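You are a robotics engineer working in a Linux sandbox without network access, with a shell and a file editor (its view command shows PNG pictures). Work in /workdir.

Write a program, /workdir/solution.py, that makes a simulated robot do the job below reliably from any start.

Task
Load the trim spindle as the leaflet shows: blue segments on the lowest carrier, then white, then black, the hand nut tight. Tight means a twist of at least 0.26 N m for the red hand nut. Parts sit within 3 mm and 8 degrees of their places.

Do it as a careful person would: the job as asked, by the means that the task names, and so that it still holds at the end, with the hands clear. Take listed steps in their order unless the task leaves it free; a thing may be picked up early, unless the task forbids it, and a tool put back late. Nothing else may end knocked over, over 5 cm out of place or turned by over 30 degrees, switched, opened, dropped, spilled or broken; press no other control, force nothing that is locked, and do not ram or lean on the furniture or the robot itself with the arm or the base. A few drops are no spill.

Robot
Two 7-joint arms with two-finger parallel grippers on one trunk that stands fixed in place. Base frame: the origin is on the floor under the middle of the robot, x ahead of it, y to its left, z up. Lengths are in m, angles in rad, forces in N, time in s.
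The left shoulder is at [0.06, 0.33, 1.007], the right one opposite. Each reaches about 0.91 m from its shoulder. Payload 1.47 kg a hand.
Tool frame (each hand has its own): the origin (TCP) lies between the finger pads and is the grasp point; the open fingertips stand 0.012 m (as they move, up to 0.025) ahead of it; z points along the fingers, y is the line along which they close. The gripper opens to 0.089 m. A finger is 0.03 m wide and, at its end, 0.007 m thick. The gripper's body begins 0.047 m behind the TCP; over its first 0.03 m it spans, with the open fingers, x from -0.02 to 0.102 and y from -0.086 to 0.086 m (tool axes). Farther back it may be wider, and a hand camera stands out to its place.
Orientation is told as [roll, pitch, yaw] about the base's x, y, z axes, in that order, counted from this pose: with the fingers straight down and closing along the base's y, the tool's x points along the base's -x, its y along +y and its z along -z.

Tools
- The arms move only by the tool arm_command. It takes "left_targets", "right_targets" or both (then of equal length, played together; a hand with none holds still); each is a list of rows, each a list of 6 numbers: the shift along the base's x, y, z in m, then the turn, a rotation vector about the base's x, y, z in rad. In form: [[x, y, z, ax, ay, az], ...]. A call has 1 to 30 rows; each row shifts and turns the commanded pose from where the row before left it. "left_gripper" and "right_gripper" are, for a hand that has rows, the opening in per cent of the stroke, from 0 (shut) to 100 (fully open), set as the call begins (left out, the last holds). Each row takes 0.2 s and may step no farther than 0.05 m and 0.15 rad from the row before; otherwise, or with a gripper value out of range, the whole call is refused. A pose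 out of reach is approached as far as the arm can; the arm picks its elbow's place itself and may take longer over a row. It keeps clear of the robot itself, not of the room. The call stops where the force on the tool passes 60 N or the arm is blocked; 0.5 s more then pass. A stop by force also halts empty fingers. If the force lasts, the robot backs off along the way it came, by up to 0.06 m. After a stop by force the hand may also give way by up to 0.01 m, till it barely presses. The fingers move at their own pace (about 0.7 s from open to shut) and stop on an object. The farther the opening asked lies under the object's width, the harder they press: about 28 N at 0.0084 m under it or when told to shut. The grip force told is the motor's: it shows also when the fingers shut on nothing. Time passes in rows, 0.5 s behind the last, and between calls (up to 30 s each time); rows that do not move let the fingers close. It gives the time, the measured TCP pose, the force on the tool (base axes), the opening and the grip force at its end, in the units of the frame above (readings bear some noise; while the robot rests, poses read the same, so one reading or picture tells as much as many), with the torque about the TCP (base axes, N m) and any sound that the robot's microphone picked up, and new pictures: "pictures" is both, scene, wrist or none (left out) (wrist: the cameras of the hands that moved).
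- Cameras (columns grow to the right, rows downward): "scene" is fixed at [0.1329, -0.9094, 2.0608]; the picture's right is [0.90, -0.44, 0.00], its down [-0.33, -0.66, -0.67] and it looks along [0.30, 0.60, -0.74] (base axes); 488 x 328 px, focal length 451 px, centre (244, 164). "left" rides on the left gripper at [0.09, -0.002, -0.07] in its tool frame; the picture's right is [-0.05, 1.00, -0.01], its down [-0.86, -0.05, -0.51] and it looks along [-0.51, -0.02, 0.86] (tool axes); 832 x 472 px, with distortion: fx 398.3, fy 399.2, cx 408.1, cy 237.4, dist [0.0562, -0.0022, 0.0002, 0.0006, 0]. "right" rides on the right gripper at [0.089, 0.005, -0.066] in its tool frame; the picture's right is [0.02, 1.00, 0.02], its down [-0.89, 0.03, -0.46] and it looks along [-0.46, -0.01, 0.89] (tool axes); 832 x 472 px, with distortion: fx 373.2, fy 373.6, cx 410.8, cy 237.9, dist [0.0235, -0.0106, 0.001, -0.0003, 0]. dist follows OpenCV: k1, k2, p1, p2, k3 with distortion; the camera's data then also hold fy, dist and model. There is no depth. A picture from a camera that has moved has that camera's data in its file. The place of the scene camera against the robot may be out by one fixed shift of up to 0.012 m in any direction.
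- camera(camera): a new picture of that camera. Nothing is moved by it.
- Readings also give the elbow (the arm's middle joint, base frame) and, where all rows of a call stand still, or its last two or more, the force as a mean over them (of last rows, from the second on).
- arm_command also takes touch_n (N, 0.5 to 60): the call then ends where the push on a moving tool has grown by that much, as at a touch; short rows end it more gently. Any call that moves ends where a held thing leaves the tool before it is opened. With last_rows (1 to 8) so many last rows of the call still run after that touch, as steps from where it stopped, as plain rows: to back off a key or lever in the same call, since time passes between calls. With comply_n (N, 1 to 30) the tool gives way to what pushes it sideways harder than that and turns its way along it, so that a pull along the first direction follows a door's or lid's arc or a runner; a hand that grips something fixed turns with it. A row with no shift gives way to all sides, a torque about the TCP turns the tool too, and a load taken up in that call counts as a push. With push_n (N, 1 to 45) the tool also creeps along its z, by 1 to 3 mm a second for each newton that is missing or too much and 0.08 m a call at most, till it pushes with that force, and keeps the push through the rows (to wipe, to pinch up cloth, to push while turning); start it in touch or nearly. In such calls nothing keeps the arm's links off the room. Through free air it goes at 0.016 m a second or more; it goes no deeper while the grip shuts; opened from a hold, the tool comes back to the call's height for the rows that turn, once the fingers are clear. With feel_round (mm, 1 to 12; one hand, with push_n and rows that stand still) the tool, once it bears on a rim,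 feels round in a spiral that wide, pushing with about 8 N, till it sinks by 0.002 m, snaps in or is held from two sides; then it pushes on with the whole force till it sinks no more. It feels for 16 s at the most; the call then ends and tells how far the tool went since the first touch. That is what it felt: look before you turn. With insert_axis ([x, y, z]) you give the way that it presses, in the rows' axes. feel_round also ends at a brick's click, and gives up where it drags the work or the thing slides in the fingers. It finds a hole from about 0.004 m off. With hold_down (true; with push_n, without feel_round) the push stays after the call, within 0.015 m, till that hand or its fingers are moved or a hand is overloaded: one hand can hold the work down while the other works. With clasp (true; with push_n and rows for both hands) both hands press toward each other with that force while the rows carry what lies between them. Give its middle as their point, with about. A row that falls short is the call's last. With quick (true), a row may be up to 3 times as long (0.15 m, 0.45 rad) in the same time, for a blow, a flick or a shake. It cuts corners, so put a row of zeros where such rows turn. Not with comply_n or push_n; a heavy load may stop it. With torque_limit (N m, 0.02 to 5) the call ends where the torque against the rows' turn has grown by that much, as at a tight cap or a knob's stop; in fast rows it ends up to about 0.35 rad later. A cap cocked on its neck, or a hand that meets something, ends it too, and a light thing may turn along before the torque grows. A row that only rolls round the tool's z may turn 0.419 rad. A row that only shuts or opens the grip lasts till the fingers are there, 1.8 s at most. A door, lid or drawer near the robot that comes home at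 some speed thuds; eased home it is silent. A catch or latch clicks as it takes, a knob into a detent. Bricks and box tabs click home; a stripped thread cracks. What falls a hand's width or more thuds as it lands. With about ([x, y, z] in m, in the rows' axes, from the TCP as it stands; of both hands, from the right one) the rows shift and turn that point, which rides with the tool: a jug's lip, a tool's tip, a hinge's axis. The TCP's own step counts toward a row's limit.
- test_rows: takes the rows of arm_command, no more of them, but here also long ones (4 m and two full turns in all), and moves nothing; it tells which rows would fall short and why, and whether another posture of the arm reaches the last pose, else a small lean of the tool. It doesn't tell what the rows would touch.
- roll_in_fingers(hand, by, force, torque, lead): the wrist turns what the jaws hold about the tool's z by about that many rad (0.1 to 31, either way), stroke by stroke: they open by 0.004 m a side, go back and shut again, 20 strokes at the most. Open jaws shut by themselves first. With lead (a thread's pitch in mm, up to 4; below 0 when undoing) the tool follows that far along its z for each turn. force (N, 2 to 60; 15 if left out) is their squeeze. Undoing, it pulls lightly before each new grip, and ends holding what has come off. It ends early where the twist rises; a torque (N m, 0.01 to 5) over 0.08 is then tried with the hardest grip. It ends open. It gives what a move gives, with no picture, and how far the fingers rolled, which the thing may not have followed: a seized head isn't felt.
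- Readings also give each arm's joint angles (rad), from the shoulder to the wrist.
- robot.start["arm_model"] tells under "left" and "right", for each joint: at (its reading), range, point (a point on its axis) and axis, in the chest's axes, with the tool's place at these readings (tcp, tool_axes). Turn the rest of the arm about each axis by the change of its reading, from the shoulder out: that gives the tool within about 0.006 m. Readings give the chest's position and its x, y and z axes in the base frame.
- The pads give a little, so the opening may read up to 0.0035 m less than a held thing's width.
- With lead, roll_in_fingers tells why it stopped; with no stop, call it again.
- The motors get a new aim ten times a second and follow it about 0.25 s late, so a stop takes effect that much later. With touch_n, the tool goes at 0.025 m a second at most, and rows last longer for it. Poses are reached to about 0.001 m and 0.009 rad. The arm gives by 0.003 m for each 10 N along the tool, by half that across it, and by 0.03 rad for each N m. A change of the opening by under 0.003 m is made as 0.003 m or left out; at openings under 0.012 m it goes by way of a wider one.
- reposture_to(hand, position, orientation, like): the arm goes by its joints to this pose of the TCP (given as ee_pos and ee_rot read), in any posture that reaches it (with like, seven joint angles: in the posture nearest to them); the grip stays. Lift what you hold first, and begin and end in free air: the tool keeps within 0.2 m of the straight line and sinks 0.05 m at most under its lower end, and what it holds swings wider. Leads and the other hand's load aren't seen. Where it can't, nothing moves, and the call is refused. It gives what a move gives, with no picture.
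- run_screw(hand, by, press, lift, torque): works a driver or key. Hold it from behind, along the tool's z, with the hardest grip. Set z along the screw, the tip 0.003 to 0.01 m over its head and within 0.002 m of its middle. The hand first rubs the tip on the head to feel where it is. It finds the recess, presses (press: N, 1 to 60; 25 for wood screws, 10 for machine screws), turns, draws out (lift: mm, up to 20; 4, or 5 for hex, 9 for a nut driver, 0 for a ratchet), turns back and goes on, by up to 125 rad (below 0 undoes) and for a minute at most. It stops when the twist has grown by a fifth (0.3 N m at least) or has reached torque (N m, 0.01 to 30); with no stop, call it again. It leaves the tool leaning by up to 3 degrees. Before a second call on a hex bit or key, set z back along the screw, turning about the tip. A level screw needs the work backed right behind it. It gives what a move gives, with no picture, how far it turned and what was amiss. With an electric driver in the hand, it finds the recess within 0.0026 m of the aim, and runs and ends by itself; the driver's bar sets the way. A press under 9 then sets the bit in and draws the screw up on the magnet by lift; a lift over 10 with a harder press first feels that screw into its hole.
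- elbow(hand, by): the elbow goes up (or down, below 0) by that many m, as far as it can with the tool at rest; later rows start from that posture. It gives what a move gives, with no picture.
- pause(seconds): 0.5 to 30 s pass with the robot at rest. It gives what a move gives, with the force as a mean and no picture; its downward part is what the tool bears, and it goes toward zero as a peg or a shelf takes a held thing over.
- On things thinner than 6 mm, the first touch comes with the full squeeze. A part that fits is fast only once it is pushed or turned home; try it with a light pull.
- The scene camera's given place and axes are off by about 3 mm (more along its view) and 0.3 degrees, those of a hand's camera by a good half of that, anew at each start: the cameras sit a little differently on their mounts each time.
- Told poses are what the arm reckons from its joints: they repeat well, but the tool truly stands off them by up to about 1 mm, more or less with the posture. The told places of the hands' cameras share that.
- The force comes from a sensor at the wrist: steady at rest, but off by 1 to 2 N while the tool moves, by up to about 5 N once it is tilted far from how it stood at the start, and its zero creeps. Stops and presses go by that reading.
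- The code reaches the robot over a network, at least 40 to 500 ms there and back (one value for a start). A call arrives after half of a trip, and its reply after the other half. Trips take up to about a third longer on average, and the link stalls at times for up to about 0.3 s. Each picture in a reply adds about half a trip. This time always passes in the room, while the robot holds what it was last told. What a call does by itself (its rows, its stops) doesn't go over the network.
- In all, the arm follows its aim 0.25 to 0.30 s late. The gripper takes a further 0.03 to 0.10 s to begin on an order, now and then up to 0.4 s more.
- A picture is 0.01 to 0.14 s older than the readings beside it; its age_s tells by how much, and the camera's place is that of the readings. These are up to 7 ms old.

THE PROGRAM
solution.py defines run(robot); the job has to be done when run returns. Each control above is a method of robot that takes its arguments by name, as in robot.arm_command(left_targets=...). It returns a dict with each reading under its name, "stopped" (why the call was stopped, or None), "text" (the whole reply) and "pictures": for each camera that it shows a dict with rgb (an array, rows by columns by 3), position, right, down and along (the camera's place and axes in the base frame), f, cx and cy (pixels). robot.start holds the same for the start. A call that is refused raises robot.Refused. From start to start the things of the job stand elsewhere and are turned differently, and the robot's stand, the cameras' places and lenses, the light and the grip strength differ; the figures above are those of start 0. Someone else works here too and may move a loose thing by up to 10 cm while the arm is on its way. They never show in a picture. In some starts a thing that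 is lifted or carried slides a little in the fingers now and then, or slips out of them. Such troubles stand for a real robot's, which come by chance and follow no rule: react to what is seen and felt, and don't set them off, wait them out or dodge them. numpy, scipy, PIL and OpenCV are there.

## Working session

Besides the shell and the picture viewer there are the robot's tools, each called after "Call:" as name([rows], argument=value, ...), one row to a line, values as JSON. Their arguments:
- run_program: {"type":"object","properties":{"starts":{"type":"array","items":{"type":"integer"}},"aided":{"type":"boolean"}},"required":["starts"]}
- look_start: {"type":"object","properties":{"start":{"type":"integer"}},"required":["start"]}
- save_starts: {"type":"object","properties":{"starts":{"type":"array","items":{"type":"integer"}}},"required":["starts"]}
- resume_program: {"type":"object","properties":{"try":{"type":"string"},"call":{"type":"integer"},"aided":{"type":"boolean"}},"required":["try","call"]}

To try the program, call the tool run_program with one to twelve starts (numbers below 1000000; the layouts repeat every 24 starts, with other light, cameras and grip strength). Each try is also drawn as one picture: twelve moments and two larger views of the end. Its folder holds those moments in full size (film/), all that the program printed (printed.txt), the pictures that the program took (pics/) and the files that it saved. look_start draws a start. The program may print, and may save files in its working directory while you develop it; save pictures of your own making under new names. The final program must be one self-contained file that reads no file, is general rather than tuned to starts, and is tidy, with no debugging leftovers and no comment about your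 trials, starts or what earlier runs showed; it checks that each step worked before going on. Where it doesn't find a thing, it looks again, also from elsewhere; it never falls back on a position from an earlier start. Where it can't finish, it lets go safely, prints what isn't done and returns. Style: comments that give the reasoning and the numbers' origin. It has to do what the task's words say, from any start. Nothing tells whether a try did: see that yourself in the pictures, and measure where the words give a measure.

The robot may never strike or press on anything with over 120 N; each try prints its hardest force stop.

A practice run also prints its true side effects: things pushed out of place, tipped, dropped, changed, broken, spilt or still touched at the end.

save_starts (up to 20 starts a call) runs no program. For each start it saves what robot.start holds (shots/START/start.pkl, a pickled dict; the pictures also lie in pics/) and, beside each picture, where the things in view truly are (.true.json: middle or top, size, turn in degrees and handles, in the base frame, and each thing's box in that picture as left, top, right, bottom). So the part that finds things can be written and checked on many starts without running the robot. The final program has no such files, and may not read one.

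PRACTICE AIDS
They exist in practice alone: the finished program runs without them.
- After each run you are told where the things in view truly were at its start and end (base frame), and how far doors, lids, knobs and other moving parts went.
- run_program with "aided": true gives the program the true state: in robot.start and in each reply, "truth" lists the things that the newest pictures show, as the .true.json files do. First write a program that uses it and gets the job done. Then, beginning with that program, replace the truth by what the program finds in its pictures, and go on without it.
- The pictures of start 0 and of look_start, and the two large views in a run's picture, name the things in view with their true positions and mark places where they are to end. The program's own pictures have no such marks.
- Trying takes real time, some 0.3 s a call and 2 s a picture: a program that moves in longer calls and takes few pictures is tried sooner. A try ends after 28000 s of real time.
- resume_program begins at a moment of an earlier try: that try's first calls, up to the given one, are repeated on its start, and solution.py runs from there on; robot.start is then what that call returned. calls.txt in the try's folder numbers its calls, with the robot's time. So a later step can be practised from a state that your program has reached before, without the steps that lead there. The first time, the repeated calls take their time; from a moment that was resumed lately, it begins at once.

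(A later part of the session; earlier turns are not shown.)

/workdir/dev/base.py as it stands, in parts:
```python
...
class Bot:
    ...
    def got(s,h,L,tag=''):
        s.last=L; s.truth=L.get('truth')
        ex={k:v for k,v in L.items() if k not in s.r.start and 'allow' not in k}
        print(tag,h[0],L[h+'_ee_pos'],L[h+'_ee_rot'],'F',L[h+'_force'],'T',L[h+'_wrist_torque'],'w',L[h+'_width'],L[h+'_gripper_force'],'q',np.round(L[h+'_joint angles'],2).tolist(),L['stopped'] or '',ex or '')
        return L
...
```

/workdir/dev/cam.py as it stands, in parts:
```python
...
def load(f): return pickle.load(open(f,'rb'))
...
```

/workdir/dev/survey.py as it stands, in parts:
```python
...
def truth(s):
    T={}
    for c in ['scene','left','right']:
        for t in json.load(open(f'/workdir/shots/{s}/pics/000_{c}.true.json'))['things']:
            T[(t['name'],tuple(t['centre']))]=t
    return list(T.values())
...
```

View /workdir/dev/m1.png

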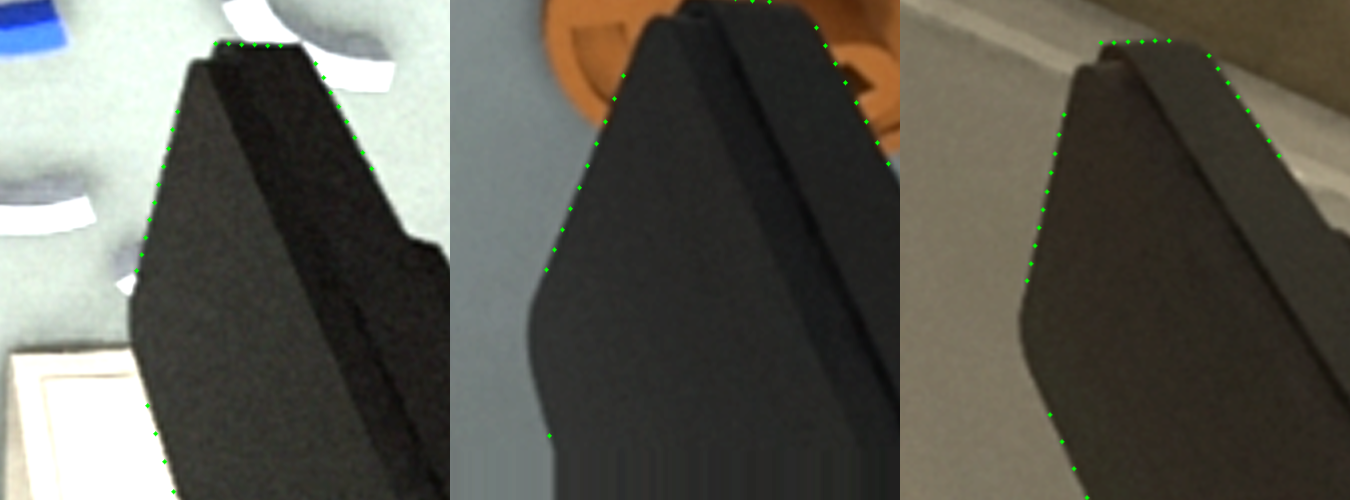

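```bash
mkdir -p /workdir/src; cd /workdir/src; cat > a_geometry.py <<'E'
"""Load the trim spindle in the leaflet's order: carrier, four blue segments, carrier,
four white, carrier, four black, then the hand nut, tight.

Everything is found with the hand cameras, by fitting the parts' edges to the pictures.
A part is looked at again just before it is gripped, and once more in the fingers
together with its place. Touch and a picture tell whether it went home. What lies where
no hand can take it straight to its place is first set down somewhere handier.

Poses are 4 x 4 matrices in the base frame, lengths are in m and angles in rad.
"""
import copy
import itertools

import cv2
import numpy as np
from scipy import ndimage
from scipy.spatial.transform import Rotation

MM = 1e-3
DEG = np.pi / 180
QUARTER = np.pi / 2
HANDS = ("left", "right")
TIERS = ("blue", "white", "black")      # from the lowest carrier up


# ------------------------------------------------------------------------------- poses

def pose(shift=(0, 0, 0), turn=(0, 0, 0)):
    T = np.eye(4)
    T[:3, :3] = cv2.Rodrigues(np.array(turn, float))[0]
    T[:3, 3] = shift
    return T


def yawed(angle):
    return pose(turn=(0, 0, angle))


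def raised(T, height):
    return pose((0, 0, height)) @ T


def apply(T, points):
    return np.asarray(points) @ T[:3, :3].T + T[:3, 3]


def local(T, points):
    return (np.asarray(points) - T[:3, 3]) @ T[:3, :3]


def turn_of(T):
    return Rotation.from_matrix(T[:3, :3]).as_rotvec()


def yaw_of(T):
    """The turn about the vertical that is left when any lean is taken out."""
    return np.arctan2(T[1, 0] - T[0, 1], T[0, 0] + T[1, 1])


def tilt_of(T):
    return np.arccos(np.clip(T[2, 2], -1, 1))


def apart(A, B):
    """Distance between two poses as seen from above."""
    return np.hypot(*(A - B)[:2, 3])


def wrap(angle, period=2 * np.pi):
    return (angle + period / 2) % period - period / 2


def unit(v):
    return v / np.maximum(np.linalg.norm(v, axis=-1, keepdims=True), 1e-12)


inv = np.linalg.inv


# ------------------------------------------------------------------- the parts' shapes
# Sizes are in mm, measured in close pictures, for a set whose stand is 120 mm across.
# The whole set comes some per cent larger or smaller; that scale is found at run time.
# An edge is a row of samples, each with its place and its direction.

def polar(r, angle, z):
    return r * np.cos(angle), r * np.sin(angle), z


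def arc(r, z, count, half=np.pi, middle=0.0):
    a = middle + half * ((np.arange(count) + 0.5) * 2 / count - 1)
    return np.c_[r * np.cos(a), r * np.sin(a), 0 * a + z, -np.sin(a), np.cos(a), 0 * a]


def line(p, q, count=5):
    p, q = np.array(p, float), np.array(q, float)
    along = np.linspace(0.15, 0.85, count)[:, None]     # corners blur, so they are left out
    return np.c_[p + (q - p) * along, np.tile(unit(q - p), (count, 1))]


def square(half, z):
    corners = [polar(half * 2 ** 0.5, (k + 0.5) * QUARTER, z) for k in range(5)]
    return np.vstack([line(p, q) for p, q in zip(corners, corners[1:])])


# A segment is a band 10.7 wide round a radius of 48.8. Its end faces stand at 31.5 degrees
# to its middle and 3.85 off the centre. A pocket is the same band, grown by its play.
BAND_RADIUS, BAND_HALF, END_ANGLE, END_OFFSET = 48.8, 5.35, 31.5 * DEG, 3.85
POCKET_PLAY = 1.25
CHORD_X, CHORD = 44.05, 63.0        # where the band's outer corners lie, and how far apart


def band_corners(grown):
    """Radius and angle of the band's inner and outer corner."""
    radii = BAND_RADIUS - BAND_HALF - grown, BAND_RADIUS + BAND_HALF + grown
    return [(r, END_ANGLE + np.arcsin((END_OFFSET + grown) / r)) for r in radii]


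def band(grown, z, middle=0.0):
    corners = band_corners(grown)
    sides = [arc(r, z, 16, 0.95 * a, middle) for r, a in corners]
    ends = [line(*[polar(r, middle + s * a, z) for r, a in corners]) for s in (1, -1)]
    return np.vstack(sides + ends)


def outside_band(r, angle):
    return np.maximum(abs(r - BAND_RADIUS) - BAND_HALF,
                      r * np.sin(np.minimum(abs(angle) - END_ANGLE, QUARTER)) - END_OFFSET)


class Segment:
    """Origin: on the underside, midway between the outer corners; x points outward."""
    name = "segment"
    radius, height, grip_width = 33.0, 13.0, CHORD
    outline_z, period = 11.7, 2 * np.pi     # above the outline it has a chamfer
    rounds = []
    edges = np.vstack([band(0, 0), band(0, 11.7), band(-1.05, 13)]
                      + [line(polar(r, s * a, 0), polar(r, s * a, 11.7))
                         for r, a in band_corners(0) for s in (1, -1)])
    edges[:, 0] -= CHORD_X
    skin = arc(BAND_RADIUS, 13, 15, 30 * DEG)[:, :3] - (CHORD_X, 0, 0)

    @staticmethod
    def inside(x, y, z):
        off = outside_band(np.hypot(x + CHORD_X, y), np.arctan2(y, x + CHORD_X))
        return (z > 0) & (z < 13) & (off < np.interp(z, (11.7, 13), (0, -1.05)))


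class Carrier:
    """A plate with four pockets, and a round hub with a square bore."""
    name = "carrier"
    radius, height, grip_width = 61.8, 32.0, 30.0
    outline_z, period = 6.3, QUARTER
    pocket_floor = 3.0
    rounds = [(14.75, 6.3, 31.2)]
    edges = np.vstack([arc(61.8, 0, 72), arc(61.8, 6.3, 96), arc(14.75, 6.3, 24),
                       arc(14.75, 31.2, 32), square(6.4, 31.2)]
                      + [band(POCKET_PLAY + grown, z, k * QUARTER)
                         for k in range(4) for grown, z in ((0.15, 6.3), (0, 3))])
    skin = arc(34, 6.3, 24)[:, :3]

    @staticmethod
    def inside(x, y, z):
        r = np.hypot(x, y)
        off = outside_band(r, wrap(np.arctan2(y, x), QUARTER))
        plate = (r < 61.8) & (z < np.where(off < POCKET_PLAY + 0.15, 3, 6.3))
        return (z > 0) & (plate | (r < 14.7) & (z < 31.2)) & (np.maximum(abs(x), abs(y)) > 6.4)


class Stand:
    """A chamfered foot, a square post with a chamfered end, and an M8 stud."""
    name = "stand"
    radius, height, grip_width = 60.0, 126.0, 12.0
    outline_z, period = 12.0, QUARTER
    foot, shoulder = 16.0, 110.0
    rounds = [(3.8, 110, 125)]
    edges = np.vstack([arc(60, 0, 64), arc(60, 12, 80), arc(56, 16, 48), square(6, 16),
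                       square(6, 108), square(4.1, 110), arc(3, 126, 10)]
                      + [line((x, y, 8), (x, y, 120), 24) for x in (6, -6) for y in (6, -6)])
    skin = arc(42, 16, 24)[:, :3]

    @staticmethod
    def inside(x, y, z):
        r = np.hypot(x, y)
        foot = (z < 16) & (r < np.interp(z, (12, 16), (60, 56)))
        post = (z < 110) & (np.maximum(abs(x), abs(y)) < np.interp(z, (108, 110), (6, 4.1)))
        stud = (z < 126) & (r < np.interp(z, (125, 126), (3.75, 3)))
        return (z > 0) & (foot | post | stud)


class Nut:
    """A faceted knob, taken as round, on a narrower collar."""
    name = "nut"
    radius, height, grip_width = 18.1, 20.0, 37.0
    outline_z, period = 20.0, None
    pitch = 1.25                        # M8
    rounds = [(18.1, 9, 20)]
    edges = np.vstack([arc(18.1, 20, 56), arc(18.1, 9, 42), arc(4.15, 20, 20)])
    skin = arc(11, 20, 12)[:, :3]

    @staticmethod
    def inside(x, y, z):
        r = np.hypot(x, y)
        return (z > 0) & (z < 20) & (r > 4.15) & (r < np.where(z > 9, 18.05, 12))


class Fingertips:
    """The outline that the fully open fingers show their camera, in the tool frame."""
    radius, height = 55.0, 12.0
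    rounds = []
    edges = np.vstack([edge for s in (1, -1) for edge in (
        line((-14, s * 44.4, 11.27), (14, s * 44.4, 11.27), 12),
        line((15, s * 46.2, 11.07), (15, s * 52, 11.07), 6),
        line((15, s * 51.96, -2), (15, s * 51.96, 12), 8),
        line((-14.58, s * 44.4, -18), (-14.58, s * 44.4, 10), 10))])

    @staticmethod
    def inside(x, y, z):
        return np.zeros(x.shape, bool)


class Part:
    def __init__(self, shape, T, scale, colour=None):
        self.shape, self.T, self.scale, self.colour = shape, T, scale, colour

    def __str__(self):
        return f"{self.colour} segment" if self.shape is Segment else self.shape.name

    def at(self, T):
        return Part(self.shape, T, self.scale, self.colour)

    def size(self, nominal_mm):
        return np.multiply(nominal_mm, self.scale * MM)

    def points(self, nominal_mm):
        return apply(self.T, self.size(nominal_mm))

    def middle(self):
        return self.points((0, 0, self.shape.outline_z))

    def hull(self):
        """Points all over the part, for checking clearances."""
        return self.points(np.vstack([self.shape.edges[::2, :3], self.shape.skin]))

    def contains(self, points):
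        p = local(self.T, points) / self.size(1)
        near = ((abs(p[..., 0]) < self.shape.radius) & (abs(p[..., 1]) < self.shape.radius)
                & (p[..., 2] < self.shape.height))
        near[near] = self.shape.inside(*p[near].T)
        return near


# -------------------------------------------------------------------- the hand's shape

STROKE = 0.0888
DOWN = pose(turn=(0, np.pi, 0))         # the tool's axes at roll = pitch = yaw = 0


def fingertip(opening):
    """How far the tips stand ahead of the TCP. They swing on links of 55 mm, which gives
    the 12 mm (open) and 25 mm (at the most) that the robot's data name."""
    return np.sqrt(0.055 ** 2 - (opening / 2 - 0.0091) ** 2) - 0.030


def hand_boxes(opening):
    """The hand as boxes (low corner, high corner) in the tool frame, from the robot's data
    and from pictures that one hand took of the other. The first six move with the jaws."""
    half, tip = opening / 2 / MM, fingertip(opening) / MM
    jaw = [((-15, half, tip - 15), (15, half + 7.5, tip)),                  # fingertip
           ((-16, half, tip - 45), (16, half + 13, tip - 15)),              # finger
           ((-16, half - 3, tip - 100), (16, half + 50, tip - 42))]         # links
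    mirrored = [((a[0], -b[1], a[2]), (b[0], -a[1], b[2])) for a, b in jaw]
    fixed = [((-23, -52, -78), (33, 52, -47)),                              # palm
             ((-38, -52, -160), (42, 52, -78)),                             # body
             ((-52, -18, -118), (-28, 18, -75)),                            # box on its back
             ((33, -10, -125), (70, 10, -80)),                              # camera's arm
             ((65, -24, -100), (110, 24, -54)),                             # camera
             ((-55, -55, -290), (55, 55, -160))]                            # wrist
    return np.array(jaw + mirrored + fixed) * MM


def gap_to_boxes(points, boxes):
    """Each point's distance from the nearest box, along the axes; below 0 inside one."""
    gap = np.full(points.shape[:-1], np.inf)
    for low, high in boxes:
        off = np.maximum(low - points, points - high)
        gap = np.minimum(gap, np.maximum(np.maximum(off[..., 0], off[..., 1]), off[..., 2]))
    return gap
E
cat > b_vision.py <<'E'
# --------------------------------------------------------- fitting a part to a picture

class View:
    """A hand camera's picture, with the poses of the camera and the tool."""

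    def __init__(self, picture, camera, tool, opening):
        self.camera, self.tool, self.opening = camera, tool, opening
        self.focal = np.array([picture["f"], picture.get("fy", picture["f"])])
        self.centre = np.array([picture["cx"], picture["cy"]])
        self.dist = picture.get("dist", np.zeros(5))
        self.rgb = cv2.GaussianBlur(np.asarray(picture["rgb"], np.float32), (0, 0), 0.6)
        # An edge counts by half when it is three times as steep as the picture's grain.
        grain = np.median(np.linalg.norm(np.diff(self.rgb[::4], axis=1), axis=2))
        self.faint = max(5.0, 3 * grain)

    def from_tool(self):
        """The same picture, for things whose pose is told in the tool frame."""
        view = copy.copy(self)
        view.camera, view.tool = inv(self.tool) @ self.camera, np.eye(4)
        return view

    def project(self, points):
        c = local(self.camera, points)
        x, y = (np.clip(c[..., k] / np.maximum(c[..., 2], MM), -1.5, 1.5) for k in (0, 1))
        k1, k2, p1, p2, k3 = self.dist
        rr = x * x + y * y
        gain = 1 + rr * (k1 + rr * (k2 + rr * k3))
        return self.centre + self.focal * np.stack(
            [x * gain + 2 * p1 * x * y + p2 * (rr + 2 * x * x),
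             y * gain + 2 * p2 * x * y + p1 * (rr + 2 * y * y)], axis=-1)

    def frames(self, pixels):
        """Whether pixels lie in the picture, and not right at its border."""
        return ((pixels > 5) & (pixels < np.array(self.rgb.shape[1::-1]) - 6)).all(-1)

    def sees(self, points, parts=()):
        """Whether points are in the picture and hidden by neither fingers nor parts."""
        seen = self.frames(self.project(points))
        rays = self.camera[:3, 3] - points[seen]
        in_hand = local(self.tool, self.camera[:3, 3] - unit(rays)[:, None] * np.minimum(
            np.arange(0.06, 0.17, 0.004), np.linalg.norm(rays, axis=1)[:, None])[..., None])
        hidden = (gap_to_boxes(in_hand, hand_boxes(self.opening)[:6]) < MM).any(1)
        steps = points[seen, None] + unit(rays)[:, None] * np.geomspace(3e-4, 0.14, 48)[:, None]
        for part in parts:
            hidden |= part.contains(steps).any(1)
        seen[seen] = ~hidden
        return seen

    def sample(self, pixels, image=None):
        at = pixels.astype(np.float32).reshape(len(pixels), -1, 2)
        image = self.rgb if image is None else image
        values = cv2.remap(image, at, None, cv2.INTER_CUBIC, borderMode=cv2.BORDER_REPLICATE)
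        return values.reshape(pixels.shape[:-1] + image.shape[2:])

    def colour(self, points):
        """The middling colour at those of the points that show; None if few do."""
        seen = self.sees(points)
        if seen.mean() < 0.35:
            return None
        return np.median(self.sample(self.project(points[seen])), axis=0) + 2


def spread(xy=0.0, z=0.0, tilt=0.0, yaw=0.0, scale=0.0):
    """How far a guessed pose may be out (1 sigma), in mm and degrees."""
    return np.array([xy * MM, xy * MM, z * MM, tilt * DEG, tilt * DEG, yaw * DEG, scale])


def visible_edges(part, view, others):
    """For the part's edge samples that show: pixel, direction across the edge, and how far
    the edge moves that way for a shift, turn or growth of the part."""
    eye = local(part.T, view.camera[:3, 3]) / part.size(1)
    edges = [part.shape.edges]
    for r, low, high in part.shape.rounds:      # a round wall's outline depends on the eye
        half = np.arccos(min(1.0, r / np.hypot(*eye[:2])))
        for a in np.arctan2(eye[1], eye[0]) + np.array([half, -half]):
            edges.append(line(polar(r, a, low), polar(r, a, high)))
    edges = np.vstack(edges)
    points = part.points(edges[:, :3])
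    seen = (view.frames(view.project(points)) if part.shape is Fingertips
            else view.sees(points, [part, *others]))
    edges, points = edges[seen], points[seen]
    pixels = view.project(points)
    moves = (view.project(points[:, None] + part.T[:3, :3].T * 1e-5) - pixels[:, None]) / 1e-5
    across = unit(np.einsum("nk,nkj->nj", edges[:, 3:], moves))[:, ::-1] * (-1, 1)
    shift = np.einsum("nkj,nj->nk", moves, across)
    arm = part.size(edges[:, :3])
    return pixels, across, np.c_[shift, np.cross(arm, shift), (arm * shift).sum(1)]


def edges_near(view, pixels, across, steps):
    """The picture's edges on a short line across each sample: place and strength (0 to 1)."""
    lines = pixels[:, None] + across[:, None] * steps[:, None]
    along = across[:, None, ::-1] * (1.2, -1.2)
    colours = sum(view.sample(lines + k * along) for k in (-1, 0, 1)) / 3
    slope = np.linalg.norm(colours[:, 2:] - colours[:, :-2], axis=2)
    before, here, after = slope[:, :-2], slope[:, 1:-1], slope[:, 2:]
    peak = (here > before) & (here >= after) & (here > view.faint / 2)
    between = np.where(peak, (before - after) / (before - 2 * here + after - 1e-6), 0) / 4
    return steps[2:-2] + between, peak * here ** 2 / (here ** 2 + view.faint ** 2)


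def fit(part, views, doubt, others=()):
    """Move the part, within `doubt` (see spread), till its edges lie on the pictures'.
    Returns how well the pictures bear them out, from 0 to 1."""
    free = doubt > 0
    moved = np.zeros(free.sum())        # in units of the doubt
    for searching in (True, False):
        samples = [(view, *visible_edges(part, view, others)) for view in views]
        samples = [s for s in samples if len(s[1]) >= 20]
        if not samples:
            return 0.0
        slope = np.vstack([s[3] for s in samples])[:, free] * doubt[free]
        reach = 6 + searching * min(50, int(2.5 * np.linalg.norm(slope, axis=1).max()))
        steps = np.arange(-reach, reach + 0.1, 0.5)
        place, strength = map(np.vstack, zip(*(edges_near(*s[:3], steps) for s in samples)))
        seeds = likely_moves(slope, strength, reach) if searching else [0 * moved]
        strongest = np.argsort(-strength, axis=1)[:, :4 + reach // 4]
        place, strength = (np.take_along_axis(a, strongest, 1) for a in (place, strength))
        results = [settle(slope, place, strength, seed, moved) for seed in seeds]
        support, move = max(results, key=lambda r: r[0] - 0.002 * r[1] @ r[1])
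        moved += move
        change = np.zeros(7)
        change[free] = move * doubt[free]
        part.T = part.T @ pose(change[:3], change[3:6])
        part.scale *= 1 + change[6]
    return support


def likely_moves(slope, strength, reach):
    """Of many moves spread over the doubt, the few that bring most samples near an edge."""
    blur = max(2.0, reach / 8)
    near = ndimage.gaussian_filter1d(ndimage.maximum_filter1d(strength, int(2 * blur) + 1), blur)
    moves = np.random.default_rng(0).normal(size=(1500, slope.shape[1]))
    rows = np.arange(0, len(slope), 1 + len(slope) // 400)
    columns = np.rint(2 * moves @ slope[rows].T).astype(int) + near.shape[1] // 2
    score = near[rows, np.clip(columns, 0, near.shape[1] - 1)].mean(1)
    return [0 * moves[0], *moves[np.argsort(-score)[:8]]]


def settle(slope, place, strength, move, moved):
    """Least squares that draws each sample to the edges near it, ever more narrowly."""
    for width in (2.5, 2, 1.5, 1.2, 1, 0.8, 0.7, 0.7, 0.7):     # pixels
        pull = strength * np.exp(-0.5 * ((place - (slope @ move)[:, None]) / width) ** 2)
        total = pull.sum(1)
        weighted = slope.T * total / (total + 0.3) / (2 * width) ** 2
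        aim = (pull * place).sum(1) / (total + 1e-9)
        move = np.linalg.solve(weighted @ slope + np.eye(len(move)), weighted @ aim - moved)
    return pull.max(1).mean(), move


# ----------------------------------------------------------- finding parts in a picture

SUPPORTED = 0.42        # a true part's edges are borne out by 0.5 to 0.8, chance ones less


def looks_like(part, view):
    """The name of the part's colour. It is judged against the bench round the part, which
    takes out the light and the camera's cast."""
    own = view.colour(part.points(part.shape.skin))
    bench = view.colour(part.points(arc(part.shape.radius + 12, 0, 32)[:, :3]))
    if own is None or bench is None:
        return None
    red, green, blue = own / bench
    if red > 1.6 * blue:
        return "red"                    # the carriers' orange and the nut's red alike
    if blue > 1.6 * red:
        return "blue"
    return "white" if green > 1.2 else "black"


COLOURS = {Segment: TIERS, Carrier: ("red",), Nut: ("red",), Stand: ("black",)}


def outline_matches(view, shape, bench, scale):
    """Poses on the bench where the picture has the shape's level outline, the best first.
    The picture is laid flat at the outline's height, where the outline has its true form."""
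    cell = 1.5 * MM
    side = np.arange(-0.5, 0.5, cell)   # farther off, the view is too slanted
    x, y = view.camera[0, 3] + side, view.camera[1, 3] + side
    z = bench + shape.outline_z * scale * MM

    def pixels_of(xs, ys):
        return view.project(np.stack(np.broadcast_arrays(xs[:, None], ys, z), axis=-1))

    framed = ndimage.binary_dilation(view.frames(pixels_of(x[::10], y[::10])))
    if not framed.any():
        return []
    x, y = x[framed.any(1).repeat(10)[:len(x)]], y[framed.any(0).repeat(10)[:len(y)]]
    pixels = pixels_of(x, y)
    pixels_per_cell = cell * view.focal[0] / (view.camera[2, 3] - z)
    flat = view.sample(pixels, cv2.GaussianBlur(view.rgb, (0, 0), 0.3 * pixels_per_cell))
    slope = (cv2.Sobel(flat, -1, 0, 1) + 1j * cv2.Sobel(flat, -1, 1, 0)) / 8
    # Squaring doubles the angle, so it is all one which side of an edge is the brighter.
    field = (slope ** 2).sum(2) / ((abs(slope) ** 2).sum(2) + view.faint ** 2)
    field *= view.frames(pixels)

    outline = shape.edges[(shape.edges[:, 2] == shape.outline_z) & (shape.edges[:, 5] == 0)]
    half = int(shape.radius * scale * MM / cell) + 2
    yaws = np.arange(0, shape.period, 7.5 * DEG) if shape in (Segment, Carrier) else [0.0]
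    scores = []
    for yaw in yaws:
        at = (outline[:, 0] + 1j * outline[:, 1]) * np.exp(1j * yaw) * scale * MM / cell
        direction = (outline[:, 3] + 1j * outline[:, 4]) * np.exp(1j * yaw)
        kernel = np.zeros((2 * half + 1, 2 * half + 1), np.complex64)
        np.add.at(kernel, tuple(np.rint([at.real, at.imag]).astype(int) + half),
                  -direction ** 2 / len(at))
        scores.append(sum(cv2.filter2D(f(field), -1, f(kernel), borderType=cv2.BORDER_CONSTANT)
                          for f in (np.real, np.imag)))
    scores = np.array(scores)
    best = scores.max(0)
    peaks = np.argwhere((best == ndimage.maximum_filter(best, 5)) & (best > 0.42))
    matches = [(best[i, j], pose((x[i], y[j], bench), (0, 0, yaws[scores[:, i, j].argmax()])))
               for i, j in peaks]
    return sorted(matches, key=lambda match: -match[0])


def overlap(a, b):
    """Whether two finds take up the same room, so that they can't both be true."""
    room = [part.size(9 if part.shape is Segment else part.shape.radius - 6) for part in (a, b)]
    return apart(a.T, b.T) < sum(room)


def find_parts(view, bench, scale, shapes=(Carrier, Stand, Nut, Segment)):
    """The parts that stand upright on the bench in this picture, each with its support."""
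    found = []
    for shape in shapes:
        finds = []
        for _, T in outline_matches(view, shape, bench, scale)[:60 if shape is Segment else 10]:
            part = Part(shape, T, scale)
            if (any(overlap(part, other) for _, other in found)
                    or looks_like(part, view) not in COLOURS[shape]
                    or view.sees(part.hull()).mean() < (0.85 if shape is Segment else 0.55)):
                continue
            support = fit_on_bench(part, view)
            part.colour = looks_like(part, view)
            if support > SUPPORTED and part.colour in COLOURS[shape]:
                finds.append((support, part))
        for support, part in sorted(finds, key=lambda find: -find[0]):
            if not any(overlap(part, other) for _, other in found):
                found.append((support, part))
    return found


def fit_on_bench(part, view):
    """Fit a part of which the outline has been found."""
    support = fit(part, [view], spread(xy=2, z=0.7, yaw=3 if part.shape.period else 0))
    if part.shape is Stand:             # its round foot doesn't tell how the post is turned
        trials = [part.at(part.T @ yawed(a * DEG)) for a in range(-30, 60, 15)]
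        supports = [fit(trial, [view], spread(xy=0.5, z=0.3, yaw=4)) for trial in trials]
        support, part.T = max(supports), trials[np.argmax(supports)].T
    return support
E
cd ../dev; cat > tdet.py <<'E'
import sys,time,pickle
exec(open('/workdir/src/a_geometry.py').read()); exec(open('/workdir/src/b_vision.py').read())
from survey import truth
def mk(P,st,h):
    cam=np.eye(4); cam[:3,:3]=np.array([P['right'],P['down'],P['along']]).T; cam[:3,3]=P['position']
    tool=pose(st[h+'_ee_pos'],Rotation.from_euler('xyz',st[h+'_ee_rot']).as_rotvec())@DOWN
    return View(P,cam,tool,st[h+'_width'])
if __name__=='__main__':
  rows=[];offs=[];t0=time.time()
  for s in range(24):
    st=pickle.load(open(f'../shots/{s}/start.pkl','rb')); T=truth(s); z0=T[0]['foot_top_z'][0]; sc=[t for t in T if 'stand' in t['name']][0]['size'][0]/.12
    for h in HANDS:
        v=mk(st['pictures'][h],st,h); f=Part(Fingertips,np.eye(4),1); su=fit(f,[v.from_tool()],spread(xy=2,z=2)); offs.append([*(-f.T[:3,3]*1e3),su,v.faint])
        v.camera=v.tool@inv(f.T)@inv(v.tool)@v.camera
        F=find_parts(v,z0,sc); got=set()
        for su,p in F:
            c=[t for t in T if p.shape.name in t['name'] and np.hypot(*(t['centre'][:2]-p.T[:2,3]))<.005]
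            ratio=v.colour(p.points(p.shape.skin))/v.colour(p.points(arc(p.shape.radius+12,0,32)[:,:3]))
            if c:
                t=c[0]; got.add(id(t)); dy=wrap(yaw_of(p.T)/DEG-90-t['yaw'],360 if p.shape is Segment else 90)
                rows.append((t['name'],su,*((p.T[:2,3]-t['centre'][:2])*1e3),dy,*ratio,ratio[0]/ratio[2]))
                if abs(dy)>5 or (p.shape is Segment and p.colour not in t['name']): print(s,h,'WRONG',p,t['name'],round(dy),round(su,2),ratio.round(2))
            elif p.shape is Nut: rows.append(('nut',su,*p.T[:2,3],0,*ratio,ratio[0]/ratio[2]))
            else: print(s,h,'FALSE',p,p.T[:2,3].round(3),round(su,2))
        for t in T:
            sh=Segment if 'seg' in t['name'] else Carrier if 'car' in t['name'] else Stand
            p=Part(sh,pose([*t['centre'][:2],z0],(0,0,(t['yaw']+90)*DEG)),sc)
            if id(t) not in got and v.sees(p.hull()).mean()>.95 and apart(p.T,v.camera)<.4: print(s,h,'MISS',t['name'],t['centre'],round(fit_on_bench(p,v),2),looks_like(p,v))
  print(time.time()-t0); np.set_printoptions(precision=2,suppress=True,linewidth=150)
  print(np.mean(offs,0),np.std(offs,0),np.min(offs,0),np.max(offs,0))
  for n in sorted({r[0] for r in rows}):
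    a=np.array([r[1:] for r in rows if r[0]==n]); print(n,len(a)); print(np.percentile(a,[0,50,100],axis=0))
E
OMP_NUM_THREADS=1 python3 tdet.py | tail -90
```

```text
13 left FALSE black segment [ 0.667 -0.071] 0.42
13 right FALSE white segment [ 0.81  -0.182] 0.43
14 left FALSE black segment [0.84  0.285] 0.59
14 left FALSE blue segment [0.774 0.454] 0.58
14 left FALSE black segment [0.793 0.458] 0.58
14 left FALSE black segment [0.847 0.237] 0.57
14 left FALSE black segment [0.796 0.481] 0.48
14 right FALSE black segment [ 0.721 -0.302] 0.51
14 right FALSE black segment [ 0.825 -0.479] 0.48
14 right FALSE black segment [ 0.819 -0.428] 0.48
14 right FALSE white segment [ 0.808 -0.512] 0.45
14 right FALSE white segment [0.777 0.297] 0.43
15 left FALSE white segment [ 0.736 -0.226] 0.64
16 left FALSE blue segment [ 0.672 -0.26 ] 0.57
16 left FALSE black segment [ 0.709 -0.287] 0.55
16 left FALSE black segment [0.832 0.01 ] 0.48
17 left FALSE white segment [0.793 0.253] 0.47
17 left FALSE white segment [0.788 0.339] 0.43
17 right FALSE white segment [ 0.822 -0.53 ] 0.59
17 right FALSE white segment [0.783 0.345] 0.53
17 right FALSE white segment [ 0.832 -0.583] 0.53
17 right FALSE white segment [ 0.793 -0.571] 0.51
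17 right FALSE black segment [ 0.804 -0.505] 0.47
17 right FALSE white segment [ 0.573 -0.003] 0.45
17 right FALSE white segment [ 0.835 -0.602] 0.44
18 left FALSE blue segment [ 0.551 -0.112] 0.71
18 left FALSE black segment [ 0.616 -0.09 ] 0.66
18 left FALSE white segment [ 0.635 -0.202] 0.65
18 left FALSE black segment [ 0.683 -0.081] 0.64
18 left FALSE white segment [ 0.586 -0.163] 0.63
18 left FALSE black segment [ 0.697 -0.186] 0.63
18 left FALSE blue segment [0.757 0.027] 0.54
18 right FALSE black segment [ 0.715 -0.616] 0.5
18 right FALSE black segment [0.649 0.146] 0.49
18 right FALSE black segment [0.628 0.265] 0.47
18 right FALSE blue segment [ 0.681 -0.571] 0.44
18 right FALSE blue segment [ 0.711 -0.572] 0.44
19 right FALSE white segment [ 0.846 -0.506] 0.55
19 right FALSE black segment [ 0.784 -0.357] 0.47
19 right FALSE black segment [ 0.815 -0.435] 0.46
19 right FALSE white segment [ 0.844 -0.454] 0.44
21 left FALSE black segment [0.892 0.299] 0.54
21 left FALSE black segment [0.881 0.344] 0.51
21 left FALSE black segment [0.76  0.123] 0.49
21 left FALSE black segment [0.831 0.33 ] 0.49
21 left FALSE blue segment [0.866 0.302] 0.46
21 right FALSE black segment [ 0.898 -0.57 ] 0.49
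21 right FALSE black segment [ 0.885 -0.513] 0.49
21 right FALSE black segment [ 0.842 -0.604] 0.46
21 right FALSE white segment [ 0.777 -0.603] 0.46
21 right FALSE black segment [ 0.794 -0.593] 0.45
21 right FALSE white segment [ 0.804 -0.524] 0.45
21 right FALSE black segment [ 0.887 -0.482] 0.45
21 right FALSE white segment [ 0.806 -0.637] 0.44
21 right FALSE blue segment [ 0.867 -0.517] 0.44
22 left FALSE white segment [0.837 0.306] 0.52
22 left FALSE black segment [0.892 0.323] 0.5
22 left FALSE black segment [0.876 0.293] 0.49
22 left FALSE black segment [0.872 0.324] 0.48
22 left FALSE white segment [0.852 0.139] 0.47
22 left FALSE white segment [0.902 0.286] 0.46
22 left FALSE white segment [0.595 0.047] 0.42
22 right FALSE white segment [ 0.774 -0.575] 0.51
22 right FALSE black segment [ 0.785 -0.488] 0.49
71.7462637424469
[-0.55 -0.15  0.23  0.89  5.18] [1.38 1.38 1.73 0.07 0.38] [-3.58 -3.29 -3.74  0.64  5.  ] [2.2  2.31 3.67 0.98 6.76]
black trim segment 145
[[ 0.51 -4.37 -3.57 -1.75  0.26  0.24  0.24  0.95]
 [ 0.71 -0.78 -0.02 -0.11  0.36  0.34  0.35  1.04]
 [ 0.82  2.27  2.7   1.42  0.94  0.89  0.89  1.13]]
blue trim segment 143
[[ 0.58 -4.88 -3.48 -1.92  0.22  0.61  1.34  0.13]
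 [ 0.71 -1.09 -0.1  -0.12  0.43  0.76  1.75  0.25]
 [ 0.82  3.83  3.63  1.19  0.88  1.08  2.33  0.43]]
nut 45
[[ 0.7   0.52 -0.12  0.    1.19  0.31  0.08  1.92]
 [ 0.82  0.55  0.12  0.    1.49  0.49  0.47  3.24]
 [ 0.89  0.68  0.28  0.    1.85  0.73  0.72 21.44]]
spindle stand 38
[[ 0.64 -4.09 -2.99 -4.9   0.65  0.71  0.78  0.77]
 [ 0.76 -0.4  -0.42 -0.22  0.78  0.84  0.94  0.85]
 [ 0.88  2.12  2.11  3.88  0.94  1.    1.09  0.93]]
trim carrier 74
[[ 0.64 -3.14 -4.44 -0.87  1.06  0.64  0.26  2.  ]
 [ 0.75 -0.25 -0.31  0.04  1.46  0.82  0.44  3.28]
 [ 0.85  4.71  3.67  0.79  1.84  0.99  0.7   6.97]]
white trim segment 142
[[ 0.45 -4.38 -2.86 -2.1   1.47  1.41  1.47  0.94]
 [ 0.6  -0.94 -0.04 -0.2   1.83  1.75  1.86  0.98]
 [ 0.77  2.38  4.26  2.17  2.45  2.36  2.49  1.12]]
```

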